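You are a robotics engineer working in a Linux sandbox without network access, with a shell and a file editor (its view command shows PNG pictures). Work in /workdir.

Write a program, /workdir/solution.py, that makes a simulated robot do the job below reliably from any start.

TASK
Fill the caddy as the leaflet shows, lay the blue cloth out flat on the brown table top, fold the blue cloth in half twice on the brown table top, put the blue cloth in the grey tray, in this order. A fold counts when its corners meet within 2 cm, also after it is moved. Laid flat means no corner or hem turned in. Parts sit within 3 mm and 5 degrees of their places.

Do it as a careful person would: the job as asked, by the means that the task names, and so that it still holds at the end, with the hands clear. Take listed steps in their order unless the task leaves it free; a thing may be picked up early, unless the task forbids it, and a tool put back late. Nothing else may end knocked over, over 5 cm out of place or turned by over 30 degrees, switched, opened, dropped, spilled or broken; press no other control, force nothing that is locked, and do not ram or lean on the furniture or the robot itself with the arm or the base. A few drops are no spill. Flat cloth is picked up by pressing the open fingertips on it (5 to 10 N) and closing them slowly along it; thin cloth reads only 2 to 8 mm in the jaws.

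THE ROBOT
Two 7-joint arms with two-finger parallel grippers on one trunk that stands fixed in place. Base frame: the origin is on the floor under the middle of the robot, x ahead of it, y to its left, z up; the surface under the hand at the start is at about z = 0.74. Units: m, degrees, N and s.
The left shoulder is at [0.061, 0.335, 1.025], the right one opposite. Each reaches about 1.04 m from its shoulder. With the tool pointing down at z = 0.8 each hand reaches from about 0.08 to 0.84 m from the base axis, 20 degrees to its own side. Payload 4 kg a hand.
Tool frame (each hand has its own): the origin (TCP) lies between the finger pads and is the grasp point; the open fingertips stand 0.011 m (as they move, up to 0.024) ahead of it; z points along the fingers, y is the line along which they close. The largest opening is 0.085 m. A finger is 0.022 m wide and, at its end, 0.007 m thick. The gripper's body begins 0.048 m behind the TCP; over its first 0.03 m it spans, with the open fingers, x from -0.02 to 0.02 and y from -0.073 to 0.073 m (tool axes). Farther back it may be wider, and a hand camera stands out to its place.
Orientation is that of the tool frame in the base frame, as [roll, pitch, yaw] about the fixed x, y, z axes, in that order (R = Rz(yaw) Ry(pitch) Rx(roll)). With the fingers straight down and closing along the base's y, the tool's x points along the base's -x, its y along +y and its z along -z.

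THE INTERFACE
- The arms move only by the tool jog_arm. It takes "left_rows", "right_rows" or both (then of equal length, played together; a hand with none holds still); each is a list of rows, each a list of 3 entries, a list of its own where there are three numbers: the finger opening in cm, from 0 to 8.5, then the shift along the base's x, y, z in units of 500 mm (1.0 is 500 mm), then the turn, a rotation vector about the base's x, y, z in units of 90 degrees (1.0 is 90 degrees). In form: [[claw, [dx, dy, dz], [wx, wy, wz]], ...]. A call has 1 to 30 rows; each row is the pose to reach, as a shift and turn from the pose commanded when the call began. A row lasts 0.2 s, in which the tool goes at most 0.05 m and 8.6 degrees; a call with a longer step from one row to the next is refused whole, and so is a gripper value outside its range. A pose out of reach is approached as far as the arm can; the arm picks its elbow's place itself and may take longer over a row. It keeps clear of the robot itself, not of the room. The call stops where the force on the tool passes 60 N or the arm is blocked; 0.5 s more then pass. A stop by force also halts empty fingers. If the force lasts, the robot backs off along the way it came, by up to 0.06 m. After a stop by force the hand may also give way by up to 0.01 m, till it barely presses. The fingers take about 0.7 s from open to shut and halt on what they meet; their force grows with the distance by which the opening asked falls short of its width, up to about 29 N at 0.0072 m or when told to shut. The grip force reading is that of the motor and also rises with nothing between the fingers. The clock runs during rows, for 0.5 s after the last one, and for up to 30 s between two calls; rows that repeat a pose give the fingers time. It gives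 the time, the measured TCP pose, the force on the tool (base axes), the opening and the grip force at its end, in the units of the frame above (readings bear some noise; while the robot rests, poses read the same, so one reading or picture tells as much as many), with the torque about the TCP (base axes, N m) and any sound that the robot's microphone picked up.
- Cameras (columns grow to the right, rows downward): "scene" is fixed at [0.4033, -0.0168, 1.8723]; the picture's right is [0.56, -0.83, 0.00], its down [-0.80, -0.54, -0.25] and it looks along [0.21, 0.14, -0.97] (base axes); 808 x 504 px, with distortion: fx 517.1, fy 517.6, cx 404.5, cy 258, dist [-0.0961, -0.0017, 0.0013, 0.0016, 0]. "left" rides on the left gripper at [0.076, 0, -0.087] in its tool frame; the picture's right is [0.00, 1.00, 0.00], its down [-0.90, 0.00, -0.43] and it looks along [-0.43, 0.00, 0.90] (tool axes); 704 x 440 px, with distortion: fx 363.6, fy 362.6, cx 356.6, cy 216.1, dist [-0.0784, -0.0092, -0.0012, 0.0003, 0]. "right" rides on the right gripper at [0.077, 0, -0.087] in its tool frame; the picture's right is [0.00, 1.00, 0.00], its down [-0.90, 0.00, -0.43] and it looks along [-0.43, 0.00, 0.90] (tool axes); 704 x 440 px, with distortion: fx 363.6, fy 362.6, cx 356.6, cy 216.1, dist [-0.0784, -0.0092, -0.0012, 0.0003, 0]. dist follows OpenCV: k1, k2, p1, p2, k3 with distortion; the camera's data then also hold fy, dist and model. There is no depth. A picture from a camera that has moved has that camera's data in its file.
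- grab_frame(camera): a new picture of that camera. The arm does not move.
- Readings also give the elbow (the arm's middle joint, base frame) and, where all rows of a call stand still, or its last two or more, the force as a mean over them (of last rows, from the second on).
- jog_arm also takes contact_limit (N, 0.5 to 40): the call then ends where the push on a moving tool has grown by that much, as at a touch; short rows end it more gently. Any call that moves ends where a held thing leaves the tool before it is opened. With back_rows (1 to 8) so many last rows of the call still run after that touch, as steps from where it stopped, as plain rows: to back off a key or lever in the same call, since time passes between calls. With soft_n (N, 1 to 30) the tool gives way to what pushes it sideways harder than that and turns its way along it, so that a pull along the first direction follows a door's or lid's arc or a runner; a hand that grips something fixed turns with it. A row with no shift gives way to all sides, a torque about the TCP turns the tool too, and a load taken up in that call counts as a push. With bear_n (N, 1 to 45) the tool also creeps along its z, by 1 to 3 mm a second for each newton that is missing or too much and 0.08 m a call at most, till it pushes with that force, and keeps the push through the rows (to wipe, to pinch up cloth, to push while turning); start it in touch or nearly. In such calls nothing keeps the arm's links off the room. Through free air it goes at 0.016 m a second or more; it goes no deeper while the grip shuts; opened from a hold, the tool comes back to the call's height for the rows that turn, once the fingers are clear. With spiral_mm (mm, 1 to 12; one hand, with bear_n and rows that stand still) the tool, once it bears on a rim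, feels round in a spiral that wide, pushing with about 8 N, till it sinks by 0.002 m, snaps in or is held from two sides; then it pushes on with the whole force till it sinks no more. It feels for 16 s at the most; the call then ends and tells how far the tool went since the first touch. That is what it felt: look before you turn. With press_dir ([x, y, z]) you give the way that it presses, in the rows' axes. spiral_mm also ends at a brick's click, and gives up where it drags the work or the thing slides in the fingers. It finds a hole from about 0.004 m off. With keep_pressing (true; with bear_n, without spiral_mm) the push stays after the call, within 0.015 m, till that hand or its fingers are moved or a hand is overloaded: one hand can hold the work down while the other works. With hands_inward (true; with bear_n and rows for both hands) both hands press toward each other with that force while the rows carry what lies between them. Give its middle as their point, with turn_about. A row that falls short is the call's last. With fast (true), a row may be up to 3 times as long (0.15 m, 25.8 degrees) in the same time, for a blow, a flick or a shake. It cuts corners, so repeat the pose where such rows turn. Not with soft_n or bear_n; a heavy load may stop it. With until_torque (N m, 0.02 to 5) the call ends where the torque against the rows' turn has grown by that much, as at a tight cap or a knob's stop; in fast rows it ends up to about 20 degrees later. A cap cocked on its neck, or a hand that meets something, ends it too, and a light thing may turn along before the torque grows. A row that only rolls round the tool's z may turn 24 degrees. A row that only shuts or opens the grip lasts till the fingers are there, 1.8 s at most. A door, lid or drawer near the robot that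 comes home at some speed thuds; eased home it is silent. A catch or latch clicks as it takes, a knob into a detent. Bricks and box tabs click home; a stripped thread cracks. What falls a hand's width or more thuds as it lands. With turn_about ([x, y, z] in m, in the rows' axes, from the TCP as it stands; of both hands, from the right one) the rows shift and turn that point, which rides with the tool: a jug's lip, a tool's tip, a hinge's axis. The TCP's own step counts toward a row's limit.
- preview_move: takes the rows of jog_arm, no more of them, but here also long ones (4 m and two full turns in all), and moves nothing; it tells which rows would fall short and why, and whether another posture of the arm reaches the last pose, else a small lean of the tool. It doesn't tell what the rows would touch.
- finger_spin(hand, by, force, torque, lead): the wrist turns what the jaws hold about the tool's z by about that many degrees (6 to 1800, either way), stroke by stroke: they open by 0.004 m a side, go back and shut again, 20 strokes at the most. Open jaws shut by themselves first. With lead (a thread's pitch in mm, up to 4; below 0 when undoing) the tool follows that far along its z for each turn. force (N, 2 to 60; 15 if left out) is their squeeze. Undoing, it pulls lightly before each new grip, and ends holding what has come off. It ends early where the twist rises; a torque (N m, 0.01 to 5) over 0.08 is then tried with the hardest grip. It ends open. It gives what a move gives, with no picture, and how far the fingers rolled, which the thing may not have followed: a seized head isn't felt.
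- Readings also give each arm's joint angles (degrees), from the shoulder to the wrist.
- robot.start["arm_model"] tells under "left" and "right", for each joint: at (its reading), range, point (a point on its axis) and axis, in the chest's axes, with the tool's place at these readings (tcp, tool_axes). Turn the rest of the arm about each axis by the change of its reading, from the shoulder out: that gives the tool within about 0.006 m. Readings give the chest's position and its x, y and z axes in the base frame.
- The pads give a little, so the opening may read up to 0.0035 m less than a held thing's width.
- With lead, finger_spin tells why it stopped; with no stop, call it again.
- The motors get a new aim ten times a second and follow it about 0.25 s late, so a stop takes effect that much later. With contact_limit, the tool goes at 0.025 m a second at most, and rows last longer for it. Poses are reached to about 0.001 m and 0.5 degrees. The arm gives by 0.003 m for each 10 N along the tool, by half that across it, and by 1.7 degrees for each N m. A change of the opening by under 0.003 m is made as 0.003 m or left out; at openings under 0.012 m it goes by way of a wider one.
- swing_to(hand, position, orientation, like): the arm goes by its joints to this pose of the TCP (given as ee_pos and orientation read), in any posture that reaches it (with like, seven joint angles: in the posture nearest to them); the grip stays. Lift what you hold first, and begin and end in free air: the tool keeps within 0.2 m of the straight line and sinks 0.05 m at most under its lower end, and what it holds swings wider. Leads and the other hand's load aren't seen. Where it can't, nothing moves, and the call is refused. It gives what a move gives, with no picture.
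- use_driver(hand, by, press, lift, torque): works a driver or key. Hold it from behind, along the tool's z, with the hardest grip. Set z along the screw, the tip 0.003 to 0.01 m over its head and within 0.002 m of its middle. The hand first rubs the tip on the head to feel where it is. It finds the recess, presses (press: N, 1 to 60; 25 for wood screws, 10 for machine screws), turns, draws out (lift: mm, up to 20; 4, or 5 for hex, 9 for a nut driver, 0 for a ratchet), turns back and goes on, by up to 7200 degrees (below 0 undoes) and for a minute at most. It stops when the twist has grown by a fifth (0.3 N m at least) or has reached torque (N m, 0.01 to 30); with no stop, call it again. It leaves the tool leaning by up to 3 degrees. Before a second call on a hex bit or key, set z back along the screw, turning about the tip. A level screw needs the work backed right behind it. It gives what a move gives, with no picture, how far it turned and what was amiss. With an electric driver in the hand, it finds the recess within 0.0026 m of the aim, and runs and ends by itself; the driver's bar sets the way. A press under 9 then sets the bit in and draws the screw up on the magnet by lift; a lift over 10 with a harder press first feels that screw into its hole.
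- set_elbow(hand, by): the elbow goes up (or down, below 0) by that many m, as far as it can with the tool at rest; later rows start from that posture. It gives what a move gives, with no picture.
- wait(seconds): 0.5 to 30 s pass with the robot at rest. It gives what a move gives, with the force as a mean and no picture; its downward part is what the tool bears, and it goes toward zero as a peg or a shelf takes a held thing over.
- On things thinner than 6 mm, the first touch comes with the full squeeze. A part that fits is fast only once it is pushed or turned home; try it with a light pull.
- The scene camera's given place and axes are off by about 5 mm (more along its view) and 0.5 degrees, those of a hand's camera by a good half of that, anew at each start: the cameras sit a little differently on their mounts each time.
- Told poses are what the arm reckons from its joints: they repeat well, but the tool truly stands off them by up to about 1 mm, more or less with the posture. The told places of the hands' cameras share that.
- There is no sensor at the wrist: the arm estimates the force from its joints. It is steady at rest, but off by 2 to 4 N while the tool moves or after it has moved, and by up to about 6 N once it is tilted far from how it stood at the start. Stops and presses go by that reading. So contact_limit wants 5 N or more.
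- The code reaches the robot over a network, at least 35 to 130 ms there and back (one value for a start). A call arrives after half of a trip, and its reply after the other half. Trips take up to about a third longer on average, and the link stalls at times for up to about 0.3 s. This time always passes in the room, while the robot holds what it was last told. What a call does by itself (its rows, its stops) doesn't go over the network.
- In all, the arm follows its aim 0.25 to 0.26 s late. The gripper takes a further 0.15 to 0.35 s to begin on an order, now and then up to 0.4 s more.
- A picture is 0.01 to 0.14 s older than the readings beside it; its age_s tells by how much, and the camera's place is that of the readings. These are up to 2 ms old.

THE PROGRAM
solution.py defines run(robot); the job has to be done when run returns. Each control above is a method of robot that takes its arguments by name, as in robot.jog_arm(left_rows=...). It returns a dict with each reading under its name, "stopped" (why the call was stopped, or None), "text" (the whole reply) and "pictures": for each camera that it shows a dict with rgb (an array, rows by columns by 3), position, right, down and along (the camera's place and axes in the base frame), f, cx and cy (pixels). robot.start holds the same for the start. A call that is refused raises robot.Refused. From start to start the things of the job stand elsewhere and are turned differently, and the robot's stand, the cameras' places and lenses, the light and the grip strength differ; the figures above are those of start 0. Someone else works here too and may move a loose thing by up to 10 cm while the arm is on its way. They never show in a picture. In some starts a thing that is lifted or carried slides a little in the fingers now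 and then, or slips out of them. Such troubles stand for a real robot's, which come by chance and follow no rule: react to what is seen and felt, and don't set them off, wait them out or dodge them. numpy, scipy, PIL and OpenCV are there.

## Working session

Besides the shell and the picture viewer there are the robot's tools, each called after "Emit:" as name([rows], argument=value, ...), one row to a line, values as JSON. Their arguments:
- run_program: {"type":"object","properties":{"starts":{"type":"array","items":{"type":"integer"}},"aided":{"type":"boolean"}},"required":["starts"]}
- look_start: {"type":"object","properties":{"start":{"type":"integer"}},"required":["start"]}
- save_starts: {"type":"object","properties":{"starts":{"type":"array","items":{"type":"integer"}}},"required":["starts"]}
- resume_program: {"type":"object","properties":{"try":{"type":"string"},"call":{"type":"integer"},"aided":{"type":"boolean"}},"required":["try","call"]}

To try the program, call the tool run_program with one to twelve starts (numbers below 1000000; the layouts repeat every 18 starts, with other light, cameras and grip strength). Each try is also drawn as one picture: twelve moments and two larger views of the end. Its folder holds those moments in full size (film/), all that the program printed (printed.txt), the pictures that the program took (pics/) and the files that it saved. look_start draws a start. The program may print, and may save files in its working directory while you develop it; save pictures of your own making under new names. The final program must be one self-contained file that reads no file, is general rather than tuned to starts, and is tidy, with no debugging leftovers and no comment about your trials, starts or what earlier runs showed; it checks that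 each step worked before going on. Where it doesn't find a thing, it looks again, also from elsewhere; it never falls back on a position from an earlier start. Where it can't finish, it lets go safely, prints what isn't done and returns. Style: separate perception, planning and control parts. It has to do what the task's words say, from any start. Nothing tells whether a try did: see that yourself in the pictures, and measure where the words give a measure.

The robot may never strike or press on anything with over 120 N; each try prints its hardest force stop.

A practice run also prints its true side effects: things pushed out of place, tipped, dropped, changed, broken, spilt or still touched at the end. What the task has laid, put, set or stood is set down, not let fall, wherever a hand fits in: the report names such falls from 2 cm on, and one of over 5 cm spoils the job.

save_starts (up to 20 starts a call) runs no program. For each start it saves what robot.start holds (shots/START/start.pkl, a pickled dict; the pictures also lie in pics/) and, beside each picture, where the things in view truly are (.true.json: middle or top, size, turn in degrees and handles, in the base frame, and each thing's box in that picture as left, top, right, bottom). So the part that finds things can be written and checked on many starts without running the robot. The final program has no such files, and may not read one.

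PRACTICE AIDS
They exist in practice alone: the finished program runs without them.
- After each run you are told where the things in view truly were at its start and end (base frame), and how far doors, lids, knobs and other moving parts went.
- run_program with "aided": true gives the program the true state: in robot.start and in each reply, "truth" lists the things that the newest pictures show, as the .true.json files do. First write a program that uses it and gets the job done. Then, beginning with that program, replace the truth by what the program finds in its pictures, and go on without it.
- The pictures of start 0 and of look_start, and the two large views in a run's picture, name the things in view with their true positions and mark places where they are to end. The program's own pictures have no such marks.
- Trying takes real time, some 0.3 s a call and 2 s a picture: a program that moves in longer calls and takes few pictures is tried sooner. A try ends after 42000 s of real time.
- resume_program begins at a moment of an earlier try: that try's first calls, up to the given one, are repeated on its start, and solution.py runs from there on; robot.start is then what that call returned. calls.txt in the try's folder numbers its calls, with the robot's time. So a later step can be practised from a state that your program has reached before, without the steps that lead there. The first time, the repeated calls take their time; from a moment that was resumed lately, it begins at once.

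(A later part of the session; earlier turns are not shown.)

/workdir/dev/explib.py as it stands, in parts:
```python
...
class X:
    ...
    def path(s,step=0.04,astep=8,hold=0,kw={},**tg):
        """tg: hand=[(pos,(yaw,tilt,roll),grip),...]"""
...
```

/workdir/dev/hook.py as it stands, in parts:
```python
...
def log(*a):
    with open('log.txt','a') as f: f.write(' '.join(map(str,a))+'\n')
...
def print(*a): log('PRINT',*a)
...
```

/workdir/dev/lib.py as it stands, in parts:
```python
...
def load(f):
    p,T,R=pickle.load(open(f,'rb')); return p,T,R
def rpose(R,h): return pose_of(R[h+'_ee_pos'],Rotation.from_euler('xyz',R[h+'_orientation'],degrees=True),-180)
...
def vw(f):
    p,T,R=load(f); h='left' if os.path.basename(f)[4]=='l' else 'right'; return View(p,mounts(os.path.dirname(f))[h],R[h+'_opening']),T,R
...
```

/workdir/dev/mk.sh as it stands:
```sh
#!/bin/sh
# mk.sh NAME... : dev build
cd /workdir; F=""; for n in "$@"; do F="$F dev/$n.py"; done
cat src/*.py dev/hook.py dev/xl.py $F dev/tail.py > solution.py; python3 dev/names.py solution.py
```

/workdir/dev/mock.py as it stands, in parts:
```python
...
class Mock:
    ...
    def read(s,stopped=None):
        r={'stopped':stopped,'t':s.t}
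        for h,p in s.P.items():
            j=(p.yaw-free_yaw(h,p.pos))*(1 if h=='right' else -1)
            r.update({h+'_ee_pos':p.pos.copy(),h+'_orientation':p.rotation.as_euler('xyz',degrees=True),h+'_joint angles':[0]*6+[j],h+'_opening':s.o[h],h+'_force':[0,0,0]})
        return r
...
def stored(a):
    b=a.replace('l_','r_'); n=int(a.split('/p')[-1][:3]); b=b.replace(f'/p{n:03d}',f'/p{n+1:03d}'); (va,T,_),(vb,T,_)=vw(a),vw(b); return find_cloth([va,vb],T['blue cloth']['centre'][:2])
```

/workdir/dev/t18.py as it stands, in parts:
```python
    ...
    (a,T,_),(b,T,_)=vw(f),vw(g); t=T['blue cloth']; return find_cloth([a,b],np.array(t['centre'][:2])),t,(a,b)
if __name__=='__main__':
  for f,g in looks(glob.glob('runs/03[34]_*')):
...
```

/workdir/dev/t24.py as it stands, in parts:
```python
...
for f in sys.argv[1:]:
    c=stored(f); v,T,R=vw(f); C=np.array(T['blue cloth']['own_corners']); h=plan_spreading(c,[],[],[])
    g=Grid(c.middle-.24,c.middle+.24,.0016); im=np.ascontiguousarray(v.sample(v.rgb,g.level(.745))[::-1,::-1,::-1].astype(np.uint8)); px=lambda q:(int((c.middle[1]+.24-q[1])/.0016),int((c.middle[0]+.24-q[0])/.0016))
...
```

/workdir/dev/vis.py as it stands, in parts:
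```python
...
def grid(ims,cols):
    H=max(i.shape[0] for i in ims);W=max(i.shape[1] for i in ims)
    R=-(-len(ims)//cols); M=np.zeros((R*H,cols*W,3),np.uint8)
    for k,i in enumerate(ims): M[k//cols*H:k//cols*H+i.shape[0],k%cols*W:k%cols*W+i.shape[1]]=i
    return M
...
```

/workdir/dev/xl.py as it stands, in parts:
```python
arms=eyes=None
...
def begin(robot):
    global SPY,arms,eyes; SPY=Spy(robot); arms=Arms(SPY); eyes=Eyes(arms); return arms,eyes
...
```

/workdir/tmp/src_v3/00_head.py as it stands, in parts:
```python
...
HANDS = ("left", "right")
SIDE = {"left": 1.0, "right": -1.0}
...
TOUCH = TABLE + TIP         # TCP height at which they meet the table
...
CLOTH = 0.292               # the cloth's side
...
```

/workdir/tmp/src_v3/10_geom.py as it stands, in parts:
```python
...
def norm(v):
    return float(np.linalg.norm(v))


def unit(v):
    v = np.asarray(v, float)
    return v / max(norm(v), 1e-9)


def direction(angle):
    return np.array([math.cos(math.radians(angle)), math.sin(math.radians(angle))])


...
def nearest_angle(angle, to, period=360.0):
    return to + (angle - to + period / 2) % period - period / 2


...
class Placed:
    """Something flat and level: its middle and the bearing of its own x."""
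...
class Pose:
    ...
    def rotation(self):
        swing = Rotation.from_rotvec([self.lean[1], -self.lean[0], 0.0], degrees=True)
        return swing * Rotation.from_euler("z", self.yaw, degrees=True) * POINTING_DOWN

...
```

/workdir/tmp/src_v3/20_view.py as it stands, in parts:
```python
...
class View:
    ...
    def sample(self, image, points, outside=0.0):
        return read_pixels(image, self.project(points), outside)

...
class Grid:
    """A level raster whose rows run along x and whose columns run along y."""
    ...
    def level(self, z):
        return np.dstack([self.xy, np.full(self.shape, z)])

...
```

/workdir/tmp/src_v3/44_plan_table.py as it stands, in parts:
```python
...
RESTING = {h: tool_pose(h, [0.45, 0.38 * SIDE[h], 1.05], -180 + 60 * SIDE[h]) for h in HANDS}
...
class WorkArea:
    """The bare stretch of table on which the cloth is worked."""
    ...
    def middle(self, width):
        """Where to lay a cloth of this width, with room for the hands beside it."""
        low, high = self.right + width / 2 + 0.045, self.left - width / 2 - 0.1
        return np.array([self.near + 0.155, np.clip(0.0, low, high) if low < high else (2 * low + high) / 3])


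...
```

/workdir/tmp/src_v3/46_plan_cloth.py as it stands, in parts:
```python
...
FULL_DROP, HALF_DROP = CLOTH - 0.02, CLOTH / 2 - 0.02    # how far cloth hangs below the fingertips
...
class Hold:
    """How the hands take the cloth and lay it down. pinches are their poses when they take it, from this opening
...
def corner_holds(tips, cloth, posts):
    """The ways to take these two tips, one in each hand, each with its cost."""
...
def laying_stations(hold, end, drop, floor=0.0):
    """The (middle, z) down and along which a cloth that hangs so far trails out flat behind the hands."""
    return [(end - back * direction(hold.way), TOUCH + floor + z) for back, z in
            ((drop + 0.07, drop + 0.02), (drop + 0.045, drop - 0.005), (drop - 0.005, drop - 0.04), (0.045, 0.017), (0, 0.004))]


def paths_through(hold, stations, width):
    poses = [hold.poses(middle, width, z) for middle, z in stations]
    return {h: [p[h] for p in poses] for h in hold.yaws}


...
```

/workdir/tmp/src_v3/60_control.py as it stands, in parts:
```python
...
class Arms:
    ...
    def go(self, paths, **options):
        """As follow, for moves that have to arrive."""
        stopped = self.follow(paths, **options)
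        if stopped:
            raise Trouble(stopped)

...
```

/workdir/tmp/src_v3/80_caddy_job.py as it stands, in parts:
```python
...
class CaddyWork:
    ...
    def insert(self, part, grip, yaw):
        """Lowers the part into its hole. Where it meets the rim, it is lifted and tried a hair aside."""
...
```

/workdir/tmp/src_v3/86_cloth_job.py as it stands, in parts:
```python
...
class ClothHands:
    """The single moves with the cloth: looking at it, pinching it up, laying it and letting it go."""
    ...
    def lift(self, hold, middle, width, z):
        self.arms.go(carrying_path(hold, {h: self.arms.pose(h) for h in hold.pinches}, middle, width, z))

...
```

```bash
cd /workdir; cat > dev/t25.py <<'E'
exec(open('/workdir/dev/mock.py').read())
def posts_of(T):
    c=T['cleaning caddy']; cad=Placed(np.array(c['centre'][:2]),c['yaw'] if 'yaw' in c else c['turn'])
    return cad
f='runs/037_start69/p089l_look.pkl'; v,T,R=vw(f); print(T['cleaning caddy']); print({k:v for k,v in R.items() if k.startswith('left')})
for f in ['runs/037_start69/p111l_snap.pkl','runs/037_start71/p151l_snap.pkl','runs/037_start71/p203l_snap.pkl','runs/037_start77/p115l_snap.pkl','runs/037_start77/p164l_snap.pkl']:
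    v,T,R=vw(f); print(f,[(h,R[h+'_ee_pos'],R[h+'_orientation'],R[h+'_joint angles']) for h in HANDS])
import pickle
d=pickle.load(open(glob.glob('shots/*/start.pkl')[0],'rb')); print(d['arm_model']['left'])
E
python3 dev/t25.py; sed -n '150,156p;204,210p' runs/037_start71/calls.txt;  sed -n '114,120p;163,169p' runs/037_start77/calls.txt; sed -n '114,120p' runs/037_start69/calls.txt
```

```text
{'name': 'cleaning caddy', 'centre': [0.608, 0.245, 0.755], 'size': [0.204, 0.056, 0.03], 'yaw': 81.0, 'tilt': 0, 'foot_top_z': [0.74, 0.77]}
{'left_ee_pos': [0.5621, 0.1882, 1.0599], 'left_orientation': [-179.8, 0.0, 89.9], 'left_force': [-2.7, 0.6, 0.8], 'left_torque': [-0.14, -0.37, 0.14], 'left_opening': 0.0852, 'left_finger_force': 0.1, 'left_joint angles': [162.2, -44.4, 106.8, 65.5, 42.3, 96.7, -133.4], 'left_elbow': [0.34, 0.406, 1.33], "left joints allow a turn about the tool's z of": [320.0, -60.0]}
runs/037_start69/p111l_snap.pkl [('left', [0.475, 0.1111, 0.7742], [-179.9, -0.3, -31.6], [166.5, -68.6, 106.3, 103.3, 72.0, 70.1, -52.0]), ('right', [0.6032, -0.0216, 0.773], [-179.7, -0.3, -31.4], [10.9, 66.3, -46.3, 63.0, 46.1, 67.3, -86.7])]
runs/037_start71/p151l_snap.pkl [('left', [0.6127, 0.0514, 0.7741], [-179.8, 0.1, -6.3], [9.5, 64.2, -41.1, 64.0, 40.8, 65.4, -44.0]), ('right', [0.6034, -0.0994, 0.7746], [-179.9, 0.1, -5.9], [10.4, 56.8, -25.2, 72.5, 25.4, 56.1, -45.6])]
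runs/037_start71/p203l_snap.pkl [('left', [0.6053, 0.046, 0.7732], [179.8, 0.2, -9.7], [21.6, 57.8, -12.3, 65.9, 12.1, 57.6, -25.0]), ('right', [0.5605, -0.1169, 0.7731], [-180.0, -0.1, -24.8], [26.7, 49.0, 6.6, 85.1, -6.8, 46.3, -42.5])]
runs/037_start77/p115l_snap.pkl [('left', [0.4976, -0.1596, 0.7732], [-179.8, 0.1, -40.2], [41.4, 64.2, -18.4, 52.3, 18.3, 65.9, -17.1]), ('right', [0.387, -0.2398, 0.7747], [-179.8, 0.2, -132.8], [32.4, 34.0, 23.3, 127.4, -33.0, 24.0, -114.9])]
runs/037_start77/p164l_snap.pkl [('left', [0.472, 0.0537, 0.775], [179.3, -0.2, 24.2], [37.5, 44.0, 6.2, 96.7, -7.2, 39.0, -51.7]), ('right', [0.5492, -0.0657, 0.7742], [-179.3, -0.1, 28.8], [8.5, 56.4, -36.9, 81.1, 36.9, 54.7, -25.7])]
{'at': [-6.23, 19.29, -24.31, 84.69, 8.0, 77.76, 161.42], 'range': [[-175.0, 175.0], [-126.0, 126.0], [-175.0, 175.0], [2.0, 145.0], [-175.0, 175.0], [-117.0, 117.0], [-175.0, 175.0]], 'point': [[0.06, 0.33, -0.1284], [0.0594, 0.3353, 0.0], [0.1278, 0.3492, 0.1986], [0.195, 0.3507, 0.398], [0.3863, 0.2798, 0.3546], [0.4844, 0.2467, 0.3321], [0.4842, 0.2465, 0.1647]], 'axis': [[0.0, 0.0, -1.0], [-0.1086, 0.9941, 0.0], [0.3283, 0.0359, 0.9439], [0.2874, 0.9481, -0.136], [0.9263, -0.3112, -0.2123], [0.3185, 0.9479, 0.0], [-0.0003, 0.0001, -1.0]], 'slides': [False, False, False, False, False, False, False], 'tcp': [0.4842, 0.2465, 0.0226], 'tool_axes': [[-1.0, -0.0002, 0.0003], [-0.0002, 1.0, 0.0001], [-0.0003, 0.0001, -1.0]]}
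150 243.3 s jog_arm
151 243.4 s grab_frame
152 243.4 s grab_frame
153 246.6 s jog_arm
154 249.7 s jog_arm
155 252.4 s jog_arm
156 253.7 s jog_arm
204 334.0 s grab_frame
205 336.9 s jog_arm
206 338.1 s jog_arm
207 345.4 s jog_arm
208 349.4 s jog_arm
209 350.7 s jog_arm
210 351.9 s jog_arm
114 181.5 s jog_arm
115 181.6 s grab_frame
116 181.8 s grab_frame
117 186.3 s jog_arm
118 189.7 s jog_arm
119 191.1 s jog_arm
120 192.4 s jog_arm
163 284.3 s jog_arm
164 284.4 s grab_frame
165 284.6 s grab_frame
166 287.8 s jog_arm
167 290.9 s jog_arm
168 292.3 s jog_arm
169 293.5 s jog_arm
114 189.4 s jog_arm
115 190.8 s jog_arm
116 191.6 s jog_arm
117 195.4 s jog_arm
118 196.2 s jog_arm
119 197.2 s jog_arm
```

```bash
cd /workdir; cat > dev/t26.py <<'E'
exec(open('/workdir/dev/lib.py').read())
for d in sorted(glob.glob('runs/037_*')):
    out=[]; last=None
    for f in sorted(glob.glob(d+'/p*.pkl')):
        p,T,R=load(f); fl=tuple(R[h+'_joint angles'][1]<0 or abs(R[h+'_joint angles'][0])>100 for h in HANDS)
        if fl!=last: out.append(f"{os.path.basename(f)[1:-4]}:{'L'*fl[0]}{'R'*fl[1]}"+(str(R['left_ee_pos'])+str(R['left_joint angles']) if fl[0] else '')+(str(R['right_ee_pos'])+str(R['right_joint angles']) if fl[1] else '')); last=fl
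    print(d[-2:],*out[1:])
for f in sorted(glob.glob('runs/037_start69/p0[0-8]*.pkl')):
    p,T,R=load(f); print(os.path.basename(f),R['left_ee_pos'],R['left_joint angles'])
E
python3 dev/t26.py | cut -c1-420
```

```text
66
67
68
69
70
71
72
73
74
75
76
77
p003l_survey.pkl [0.5298, 0.5601, 1.0699] [138.9, -31.0, 156.1, 62.9, 12.2, 88.5, -69.7]
p004r_survey.pkl [0.5298, 0.5601, 1.0699] [138.9, -31.0, 156.1, 62.9, 12.2, 88.5, -69.7]
p006l_survey.pkl [0.5297, 0.3392, 1.0699] [151.2, -25.4, 139.7, 75.6, 16.2, 84.8, -100.0]
p007r_survey.pkl [0.5297, 0.3392, 1.0699] [151.2, -25.4, 139.7, 75.6, 16.2, 84.8, -100.0]
p009l_survey.pkl [0.5302, 0.1197, 1.0702] [175.4, -35.0, 127.8, 65.8, 27.0, 90.6, -131.5]
p010r_survey.pkl [0.5302, 0.1197, 1.0702] [175.4, -35.0, 127.8, 65.8, 27.0, 90.6, -131.5]
p013l_close_look.pkl [0.4432, 0.2071, 0.8748] [148.7, -62.8, 88.2, 111.3, 64.1, 82.0, -60.1]
p017l_aim.pkl [0.5948, 0.1733, 0.9204] [164.3, -54.9, 112.6, 74.3, 49.8, 81.7, -127.5]
p023l_check_seat.pkl [0.5956, 0.1727, 0.8905] [164.1, -56.8, 113.8, 77.0, 51.4, 78.0, -128.8]
p025l_close_look.pkl [0.5537, 0.3955, 0.8743] [131.6, -71.6, 86.5, 92.4, 71.5, 92.3, -51.8]
p029l_aim.pkl [0.6034, 0.2195, 0.9089] [159.5, -54.1, 115.0, 76.6, 48.9, 78.6, -143.1]
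p035l_check_seat.pkl [0.6035, 0.2194, 0.8906] [159.5, -55.4, 116.0, 77.8, 49.4, 76.6, -144.5]
p037l_close_look.pkl [0.5235, 0.2377, 0.8745] [148.4, -71.4, 84.9, 97.5, 70.9, 92.2, -63.0]
p041l_aim.pkl [0.6111, 0.263, 0.9162] [152.1, -62.7, 98.0, 76.2, 61.9, 89.1, -126.8]
p047l_check_seat.pkl [0.6107, 0.2634, 0.89] [152.0, -64.1, 100.0, 78.2, 62.8, 86.3, -127.5]
p049l_close_look.pkl [0.4732, 0.3842, 0.8743] [125.9, -71.4, 80.9, 108.4, 69.5, 92.6, -62.7]
p053l_aim.pkl [0.6202, 0.3149, 0.9094] [148.8, -58.8, 107.5, 74.4, 55.1, 84.2, -114.3]
p059l_check_seat.pkl [0.6187, 0.3157, 0.8899] [148.0, -59.9, 107.9, 77.4, 56.7, 81.2, -115.8]
p061l_survey.pkl [0.5307, 0.5593, 1.0704] [120.1, -47.7, 98.8, 63.7, 48.2, 101.3, -94.7]
p062r_survey.pkl [0.5307, 0.5593, 1.0704] [120.1, -47.7, 98.8, 63.7, 48.2, 101.3, -94.7]
p064l_survey.pkl [0.5301, 0.3407, 1.0699] [136.5, -40.8, 98.5, 76.1, 40.4, 95.0, -121.1]
p065r_survey.pkl [0.5301, 0.3407, 1.0699] [136.5, -40.8, 98.5, 76.1, 40.4, 95.0, -121.1]
p067l_survey.pkl [0.5296, 0.1201, 1.0691] [170.1, -42.4, 108.0, 65.8, 40.1, 96.7, -141.0]
p068r_survey.pkl [0.5296, 0.1201, 1.0691] [170.1, -42.4, 108.0, 65.8, 40.1, 96.7, -141.0]
p072r_look.pkl [0.4497, 0.3804, 1.0503] [119.3, -44.1, 81.1, 92.5, 42.7, 95.1, -97.6]
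p075r_look.pkl [0.4497, 0.3804, 1.0503] [119.3, -44.1, 81.1, 92.5, 42.7, 95.1, -97.6]
p084r_look.pkl [0.4497, 0.3805, 1.0503] [119.3, -44.0, 81.1, 92.5, 42.6, 95.1, -97.6]
p087r_look.pkl [0.4497, 0.3805, 1.0503] [119.3, -44.0, 81.1, 92.5, 42.6, 95.1, -97.6]
p089l_look.pkl [0.5621, 0.1882, 1.0599] [162.2, -44.4, 106.8, 65.5, 42.3, 96.7, -133.4]
```

```bash
cd /workdir; python3 - <<'E'
import pickle,glob
for f in sorted(glob.glob('shots/*/start.pkl'),key=lambda f:int(f.split('/')[1])):
    d=pickle.load(open(f,'rb')); print(f.split('/')[1],*[f"{[round(x,2) for x in d[h+'_ee_pos']]} {[round(x) for x in d[h+'_joint angles']]}" for h in('left','right')])
print(d['arm_model']['right'])
E
python3 - <<'E'
exec(open('/workdir/dev/lib.py').read())
for d in ['runs/037_start71','runs/037_start77']:
  for f in sorted(glob.glob(d+'/p*r_*.pkl'))[::3]:
    p,T,R=load(f); print(os.path.basename(f)[1:4],*[f"{np.round(R[h+'_elbow'],2)} {[round(x) for x in R[h+'_joint angles']]}".replace(', ',',') for h in HANDS])
E
```

```text
0 [0.49, 0.39, 1.04] [16, 20, 34, 86, -11, 77, -162] [0.53, -0.11, 1.0] [6, 36, -35, 72, 20, 78, 140]
1 [0.49, 0.39, 1.04] [-51, 43, -86, 84, 43, 92, 148] [0.37, -0.04, 1.03] [35, 17, -9, 89, 3, 74, 135]
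2 [0.51, 0.31, 1.06] [-37, 39, -79, 78, 38, 92, 143] [0.44, -0.14, 1.07] [-1, 20, -40, 84, 13, 81, 142]
3 [0.48, 0.25, 1.05] [-6, 19, -24, 85, 8, 78, 161] [0.42, -0.19, 1.07] [-24, 19, -60, 89, 16, 81, 142]
4 [0.44, 0.32, 1.05] [-50, 35, -88, 92, 35, 87, 141] [0.45, -0.08, 1.06] [22, 23, -16, 75, 6, 83, 142]
5 [0.45, 0.31, 1.09] [128, -41, 77, 88, 41, 100, 134] [0.53, -0.12, 1.02] [8, 33, -30, 70, 16, 81, 144]
6 [0.49, 0.43, 1.03] [22, 24, 52, 88, -19, 78, -148] [0.46, -0.04, 0.99] [25, 28, -18, 80, 9, 73, 137]
7 [0.42, 0.19, 1.07] [-3, 12, -30, 89, 6, 80, 153] [0.5, -0.2, 0.99] [-14, 32, -50, 85, 25, 74, 142]
8 [0.44, 0.32, 1.07] [-51, 31, -85, 90, 31, 87, 145] [0.37, -0.04, 1.03] [39, 18, -6, 88, 2, 74, 135]
9 [0.49, 0.24, 1.02] [-11, 22, -32, 87, 12, 75, 157] [0.5, -0.22, 1.0] [-21, 32, -58, 86, 28, 76, 141]
10 [0.45, 0.31, 1.06] [-47, 31, -82, 89, 31, 87, 144] [0.38, -0.01, 1.08] [45, 19, 0, 78, 0, 83, 135]
11 [0.48, 0.26, 1.07] [-24, 23, -51, 83, 18, 83, 154] [0.44, -0.13, 1.08] [-1, 20, -40, 81, 13, 84, 140]
12 [0.46, 0.29, 1.06] [-40, 26, -69, 88, 25, 82, 149] [0.53, -0.14, 0.99] [2, 34, -35, 78, 19, 75, 142]
13 [0.47, 0.27, 1.09] [138, -42, 82, 83, 43, 100, 130] [0.45, -0.1, 1.09] [13, 21, -26, 75, 9, 86, 142]
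14 [0.46, 0.29, 1.09] [-26, 16, -43, 83, 11, 85, 163] [0.37, -0.04, 1.04] [39, 17, -6, 86, 2, 76, 136]
15 [0.41, 0.21, 1.09] [-10, 11, -36, 88, 6, 83, 154] [0.45, -0.1, 1.05] [14, 22, -25, 80, 9, 79, 141]
16 [0.46, 0.49, 1.09] [5, 18, 38, 79, -11, 87, -148] [0.37, -0.05, 1.09] [34, 15, -11, 81, 3, 84, 136]
17 [0.51, 0.41, 1.0] [32, 34, 69, 88, -33, 80, -140] [0.54, -0.08, 1.0] [14, 35, -24, 69, 14, 79, 143]
{'at': [14.17, 35.23, -24.39, 68.64, 14.04, 78.92, 142.78], 'range': [[-175.0, 175.0], [-126.0, 126.0], [-175.0, 175.0], [2.0, 145.0], [-175.0, 175.0], [-117.0, 117.0], [-175.0, 175.0]], 'point': [[0.06, -0.33, -0.1284], [0.0613, -0.3352, 0.0], [0.1806, -0.3117, 0.1718], [0.2947, -0.2769, 0.3452], [0.4541, -0.148, 0.3067], [0.5367, -0.0849, 0.2864], [0.5367, -0.0847, 0.119]], 'axis': [[0.0, 0.0, 1.0], [-0.2448, 0.9696, 0.0], [-0.5593, -0.1412, -0.8168], [-0.55, 0.8005, 0.2382], [-0.7813, -0.5939, 0.1918], [-0.6051, 0.7961, 0.0001], [-0.0002, -0.0003, 1.0]], 'slides': [False, False, False, False, False, False, False], 'tcp': [0.5367, -0.0847, -0.0231], 'tool_axes': [[-1.0, -0.0004, -0.0002], [-0.0004, 1.0, 0.0003], [0.0002, 0.0003, -1.0]]}
004 [0.3  0.34 1.37] [-1,34,50,64,-26,92,-46] [ 0.32 -0.32  1.35] [3,38,62,64,-33,95,-40]
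062 [0.24 0.45 1.39] [-33,31,-14,62,7,89,-69] [ 0.27 -0.38  1.38] [-12,31,26,63,-13,89,-54]
072 [0.15 0.38 1.43] [-27,15,-25,90,6,78,-59] [ 0.27 -0.36  1.39] [-4,30,-65,79,27,88,31]
087 [0.15 0.38 1.43] [-27,15,-25,90,6,78,-59] [ 0.31 -0.25  1.36] [19,38,33,52,-19,95,-83]
103 [0.45 0.37 1.17] [-4,71,-75,101,74,72,91] [ 0.31 -0.29  1.36] [10,37,0,118,1,25,35]
122 [0.4  0.22 1.25] [18,58,-14,66,14,58,-34] [ 0.46 -0.4   1.13] [-8,76,-73,72,71,79,-59]
140 [0.29 0.2  1.36] [30,38,-15,116,21,28,-61] [ 0.31 -0.24  1.35] [20,40,-26,119,35,29,-72]
159 [0.2  0.21 1.4 ] [42,25,21,72,-8,84,-113] [ 0.19 -0.27  1.42] [29,20,12,80,-4,80,-107]
178 [0.18 0.2  1.41] [49,24,16,74,-7,83,-124] [ 0.15 -0.12  1.38] [69,32,90,92,-30,91,-68]
198 [0.18 0.1  1.36] [66,38,74,74,-36,93,-89] [ 0.19 -0.24  1.42] [37,22,24,78,-9,82,-104]
219 [0.23 0.16 1.37] [45,35,5,120,-6,25,-119] [ 0.42 -0.21  1.2 ] [19,66,-50,68,49,66,8]
238 [0.24 0.14 1.36] [48,38,17,114,-21,30,-106] [ 0.44 -0.18  1.14] [23,75,-58,46,57,79,29]
004 [0.3  0.35 1.37] [-3,34,45,63,-23,92,-47] [ 0.28 -0.36  1.38] [-7,32,37,63,-19,90,-50]
062 [0.27 0.38 1.38] [-11,31,29,63,-15,90,-53] [ 0.26 -0.4   1.39] [-17,30,18,63,-9,89,-57]
072 [0.15 0.34 1.43] [-2,13,6,91,-1,77,-51] [ 0.28 -0.42  1.37] [-19,35,-84,85,35,91,27]
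087 [0.15 0.34 1.43] [-2,13,6,91,-1,77,-51] [ 0.31 -0.28  1.36] [12,37,28,52,-16,94,-80]
103 [0.44 0.3  1.2 ] [6,67,-72,108,72,67,88] [ 0.26 -0.22  1.38] [29,32,18,134,-34,18,-112]
123 [0.18 0.12 1.37] [62,35,54,66,-28,91,-104] [ 0.19 -0.33  1.42] [3,19,-15,82,5,80,-108]
142 [0.16 0.12 1.37] [66,33,40,64,-20,90,-120] [ 0.15 -0.3   1.44] [23,13,25,91,-5,83,-88]
159 [0.19 0.13 1.37] [58,33,43,65,-22,90,-110] [ 0.18 -0.23  1.42] [43,20,44,84,-14,82,-88]
178 [0.37 0.2  1.28] [23,53,-21,80,22,51,-19] [ 0.3  -0.25  1.36] [19,38,0,113,0,29,-128]
196 [0.43 0.28 1.22] [9,63,-54,82,53,63,-8] [ 0.28 -0.22  1.36] [27,37,-10,118,13,27,-88]
215 [0.47 0.3  1.11] [5,79,-88,109,80,84,71] [ 0.24 -0.19  1.38] [39,32,14,129,-21,20,-6]
235 [0.25 0.02 1.24] [59,59,0,62,0,59,29] [ 0.43 -0.47  1.18] [-20,70,-70,88,68,72,35]
```

```bash
cd /workdir; cat > dev/t27.py <<'E'
exec(open('/workdir/dev/mock.py').read())
cases=[]
for d,lk,sn,area in [('71',145,151,(.33,-.396,.204)),('77',109,115,(.33,-.45,.15)),('77',158,164,(.33,-.45,.15)),('71',197,203,(.33,-.396,.204))]:
    d='runs/037_start'+d; c=stored(f'{d}/p{lk:03d}l_look.pkl'); R=load(f'{d}/p{sn:03d}l_snap.pkl')[2]
    best=None
    for a,b in itertools.combinations(c.tips,2):
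        for cost,h in corner_holds((a,b),c,[]):
            e=sum(norm(h.pinches[k].xy-R[k+'_ee_pos'][:2])+abs(nearest_angle(h.pinches[k].yaw-rpose(R,k).yaw,0))/500 for k in HANDS)
            if best is None or e<best[0]: best=(e,h)
    h=best[1]; cases.append(dict(area=area,yaws={k:round(float(v)) for k,v in h.yaws.items()},way=h.way,P={k:(R[k+'_ee_pos'],R[k+'_orientation'],R[k+'_joint angles']) for k in HANDS}))
    print(round(best[0],3),cases[-1]['yaws'],h.way)
open('dev/i5.py','w').write('CASES='+repr(cases)+'''
def J(): return ' '.join(f"{[round(x) for x in SPY.last[h+'_joint angles']]}{np.round(SPY.last[h+'_ee_pos'],3)}" for h in HANDS).replace(', ',',')
def swing(h,p,like):
    try: arms.reading=SPY.swing_to(hand=h,position=list(map(float,p[0])),orientation=list(map(float,p[1])),like=list(map(float,like)))
    except SPY.Refused as e: log('REFUSED',e)
def home():
    for h in HANDS:
        swing(h,(RESTING[h].pos,RESTING[h].rotation.as_euler('xyz',degrees=True)),[-15,20,-25*SIDE[h]*0,88,0,78,0]); 
    log('home',f"t{SPY.last['t']:.1f}",J())
def run(robot):
    begin(robot); log(J())
    for c in CASES:
        home()
        for h in HANDS:
            p=c['P'][h]; swing(h,(np.add(p[0],[0,0,.09]),p[1]),p[2])
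        log('at',J())
        hold=Hold({h:None for h in HANDS},c['yaws'],90.,c['way']); H=ClothHands(arms,eyes,WorkArea(*c['area']),(0,0))
        try:
            H.lift(hold,H.area.middle(CLOTH+.05),.185,TOUCH+FULL_DROP+.02); log('lifted',J())
            st=laying_stations(hold,H.area.middle(.246)+.13*direction(hold.way),FULL_DROP); arms.go(paths_through(hold,st[:2],.176),step=.03); log('st',J())
        except Trouble as e: log('TROUBLE',e,J(),'\\n',arms.reading['text'][:420])
''')
E
python3 dev/t27.py; sh dev/mk.sh i5
```

```text
0.03 {'left': -180, 'right': -180} 0.0
0.034 {'left': -180, 'right': -225} 0.0
0.019 {'left': -180, 'right': -180} 0.0
0.033 {'left': -180, 'right': -180} 0.0
```

Emit:
run_program(starts=[69], aided=true)

```text
start 69: the program ran to its end; ended at 97 s after 23 calls; force stops 0; side effects: none; picture: runs/038_start69/film.png
truly, at the start (base frame, m): cleaning caddy middle [0.608, 0.244, 0.755], turned 81.0 degrees; screen cleaner middle [0.442, 0.204, 0.791], turned 168.0 degrees; dusting brush middle [0.555, 0.396, 0.783], turned 97.0 degrees; swab tube middle [0.523, 0.234, 0.782], turned -57.0 degrees; putty tub middle [0.473, 0.383, 0.769], turned -13.0 degrees; blue cloth middle [0.559, 0.059, 0.755], its own corners [[0.454, 0.121, 0.741], [0.496, 0.068, 0.741], [0.622, -0.032, 0.741], [0.609, 0.131, 0.742]], 26% lying open; brown table top top [0.69, -0.23, 0.74], turned -90.0 degrees; cloth tray top [0.624, -0.199, 0.744], turned -109.0 degrees; grey tray middle [0.624, -0.199, 0.752], turned -109.0 degrees; caddy leaflet middle [0.794, 0.268, 0.873], turned -87.0 degrees; white spacer middle [0.515, -0.41, 0.751], turned -90.0 degrees; white spacer middle [0.44, -0.41, 0.751], turned -90.0 degrees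; white spacer middle [0.515, -0.456, 0.751], turned -90.0 degrees; white spacer middle [0.44, -0.456, 0.751], turned -90.0 degrees
truly, at the end (base frame, m): cleaning caddy middle [0.608, 0.244, 0.755], turned 81.0 degrees; screen cleaner middle [0.442, 0.204, 0.791], turned 168.0 degrees; dusting brush middle [0.555, 0.396, 0.783], turned 97.0 degrees; swab tube middle [0.523, 0.234, 0.782], turned -57.0 degrees; putty tub middle [0.473, 0.383, 0.769], turned -13.0 degrees; blue cloth middle [0.559, 0.059, 0.755], its own corners [[0.454, 0.121, 0.741], [0.496, 0.068, 0.741], [0.622, -0.032, 0.741], [0.609, 0.131, 0.742]], 26% lying open; brown table top top [0.69, -0.23, 0.74], turned -90.0 degrees; cloth tray top [0.624, -0.199, 0.744], turned -109.0 degrees; white spacer middle [0.44, -0.41, 0.751], turned -90.0 degrees
```

```bash
cd /workdir; cat runs/038_start69/log.txt
```

```text
[139,-48,84,93,48,92,124][0.476 0.262 1.018] [1,32,-37,73,19,81,143][ 0.525 -0.14   1.026]
home t19.3 [22,14,38,92,-9,78,-43][0.45 0.38 1.05] [20,14,36,92,-8,78,-43][ 0.45 -0.38  1.05]
REFUSED it found no way there; nothing moved
at [11,57,-40,59,34,74,-40][0.613 0.051 0.864] [20,14,36,92,-8,78,-43][ 0.45 -0.38  1.05]
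lifted [14,36,-44,64,24,88,-52][0.485 0.026 1.056] [33,21,17,80,-6,81,-16][ 0.484 -0.16   1.056]
TROUBLE the left arm fell short [14,20,-49,88,13,88,-64][0.3   0.065 1.056] [-7,36,-85,90,29,99,-79][ 0.308 -0.116  1.056] 
 t: 33.6
left_ee_pos: [0.2995, 0.0646, 1.0558]
left_orientation: [-172.6, 5.8, 0.5]
left_force: [-3.3, 1.0, -0.1]
left_torque: [-0.03, -0.57, 0.05]
left_opening: 0.0852
left_finger_force: 0.0
left_joint angles: [13.6, 20.3, -48.7, 88.0, 13.4, 87.9, -63.5]
left_elbow: [0.199, 0.304, 1.4209]
right_ee_pos: [0.3084, -0.1155, 1.0564]
right_orientation: [170.0, 8.8, -1.1]
right_force: [1.5, -0.4, 0.4]
right_torque: [0.17, 0
home t44.2 [20,14,36,92,-8,78,-44][0.45 0.38 1.05] [20,14,36,92,-8,78,-44][ 0.45  -0.38   1.049]
at [44,58,-10,48,9,75,-12][ 0.498 -0.16   0.863] [41,22,33,123,-18,40,-128][ 0.386 -0.24   0.865]
TROUBLE the left arm fell short [45,50,-11,34,8,92,-11][ 0.499 -0.156  1.017] [-17,17,-42,96,10,81,-158][ 0.387 -0.241  1.026] 
 t: 56.5
left_ee_pos: [0.4994, -0.1557, 1.017]
left_orientation: [179.5, -3.6, -39.4]
left_force: [-1.5, -0.2, -1.4]
left_torque: [-0.01, -0.26, 0.06]
left_opening: 0.0852
left_finger_force: 0.1
left_joint angles: [44.9, 50.5, -10.6, 34.1, 8.4, 92.1, -11.3]
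left_elbow: [0.2929, 0.1051, 1.293]
left hand out of reach, approached as far as the arm can: row 5 (row 5: the arm would meet the other arm; short by 0.011 m and 
home t66.4 [20,14,35,92,-8,78,-44][0.45 0.38 1.05] [19,14,34,92,-8,78,-44][ 0.45 -0.38  1.05]
REFUSED it found no way there; nothing moved
at [34,35,1,93,0,51,-58][0.472 0.054 0.865] [19,14,34,92,-8,78,-44][ 0.45 -0.38  1.05]
lifted [38,35,-4,55,2,90,-42][ 0.486 -0.029  1.057] [30,18,20,83,-6,79,-9][ 0.485 -0.214  1.056]
st [46,13,-8,94,2,72,-55][0.298 0.015 1.03 ] [46,12,13,99,-2,87,-32][ 0.298 -0.161  1.032]
home t81.2 [20,14,35,92,-8,78,-44][0.45 0.38 1.05] [21,14,36,92,-8,78,-43][ 0.45  -0.379  1.05 ]
at [23,51,-9,62,7,68,-22][0.605 0.046 0.863] [23,41,1,81,-1,58,-47][ 0.561 -0.117  0.864]
lifted [30,30,-10,64,5,86,-39][0.486 0.026 1.056] [19,21,-4,79,2,80,-23][ 0.484 -0.159  1.056]
TROUBLE the left arm fell short [19,17,-43,91,10,88,-63][0.272 0.07  1.056] [-6,44,-95,90,34,104,-90][ 0.296 -0.112  1.056] 
 t: 97.3
left_ee_pos: [0.2722, 0.0695, 1.0561]
left_orientation: [-171.2, 6.4, 0.3]
left_force: [-2.1, -0.7, -0.4]
left_torque: [0.16, -0.3, -0.03]
left_opening: 0.0852
left_finger_force: 0.1
left_joint angles: [18.9, 16.8, -42.8, 90.6, 9.9, 87.8, -62.7]
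left_elbow: [0.1731, 0.2989, 1.4289]
right_ee_pos: [0.2964, -0.1125, 1.0559]
right_orientation: [169.7, 9.6, -1.1]
right_force: [0.6, -0.7, -0.7]
right_torque: [0.25,
```

```bash
cd /workdir; cat > dev/zc.py <<'E'
# zc.py out half res  run:look:corner ... : raw zooms round a true corner from both cameras
exec(open('/workdir/dev/lib.py').read()); sys.path.insert(0,'dev'); import vis
def zoom(f,k,half,res):
    v,T,R=vw(f); C=np.array(T['blue cloth']['own_corners']); c=C[k,:2]+.012*unit(np.array(T['blue cloth']['centre'][:2])-C[k,:2])
    g=Grid(c-half,c+half,res); im=v.sample(v.rgb,g.level(.742))[::-1,::-1,::-1]; im=np.ascontiguousarray(((im-25)*1.25).clip(0,255).astype(np.uint8))
    px=lambda q:(int(round((c[1]+half-q[1])/res))-1,int(round((c[0]+half-q[0])/res))-1)
    for j,q in enumerate(C):
        a=px(v.origin+(q-v.origin)*(.742-v.origin[2])/(q[2]-v.origin[2])); cv2.circle(im,a,2,(0,0,255) if j==k else (0,255,255),1)
    d=f.split('/'); cv2.putText(im,f"{d[-2][9:]} {d[-1][1:5]} c{k} z{(C[k,2]-.74)*1e3:.0f}",(3,12),0,0.4,(255,255,255),1); return im
if __name__=='__main__':
    ims=[]
    for a in sys.argv[5:]:
        r,ns,k=a.split(':'); d=glob.glob(f'runs/{r}' if '_' in r else f'runs/037_start{r}')[0]
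        for n in ns.split(','):
            for m in (int(n)-1,int(n)): ims.append(zoom(glob.glob(f'{d}/p{m:03d}*.pkl')[0],int(k),float(sys.argv[3]),float(sys.argv[4])))
    cv2.imwrite(sys.argv[1],vis.grid(ims,int(sys.argv[2])))
E
python3 dev/zc.py tmp/a.png 8 0.045 0.00045 67:267,281,298,314:1 70:254,268,285,301:3 72:127,148,165,181:2 72:127,148,165,181:3 73:149,170,187,203:3 75:143,164,181,197:1 74:150,166,183,199:3
```

```text
(no output)
```

View /workdir/tmp/a.png

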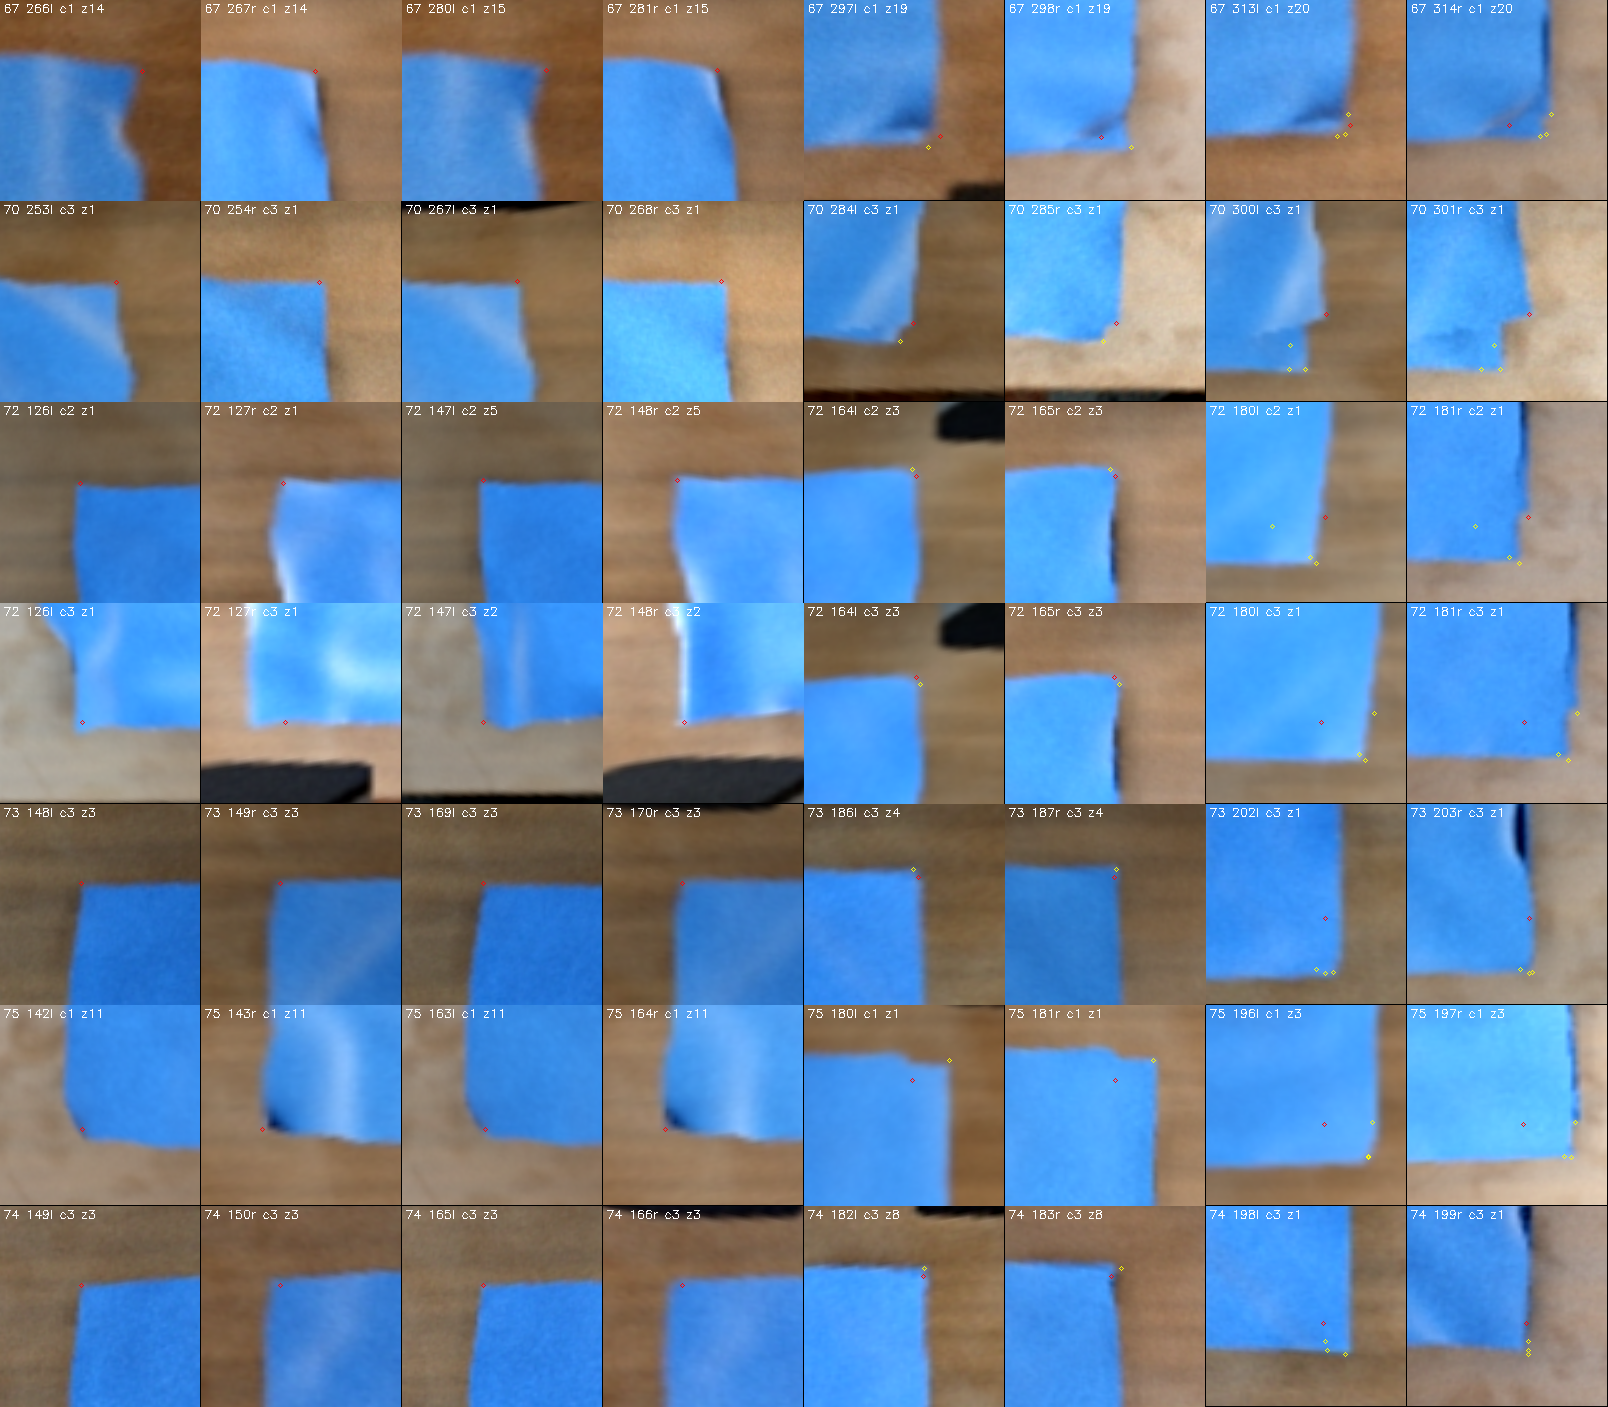

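```bash
cd /workdir; python3 - <<'E'
exec(open('/workdir/dev/lib.py').read()); sys.path.insert(0,'dev'); import vis
ims=[]
for s,n in [(66,259),(68,243),(70,329),(72,208),(73,231),(74,227),(75,224),(67,342),(66,263),(68,247),(73,235),(75,228)]:
    f=glob.glob(f'runs/037_start{s}/p{n:03d}*')[0]; p,T,R=load(f); im=np.ascontiguousarray(np.asarray(p['rgb'])[120:360,200:520,::-1]); im=cv2.resize(im,None,fx=1.4,fy=1.4,interpolation=cv2.INTER_CUBIC)
    cv2.putText(im,f"{s} {n} o{R['right_opening']*1e3:.1f}",(3,14),0,.5,(0,255,255)); ims.append(im)
cv2.imwrite('tmp/a.png',vis.grid(ims,4))
E
```

```text
(no output)
```

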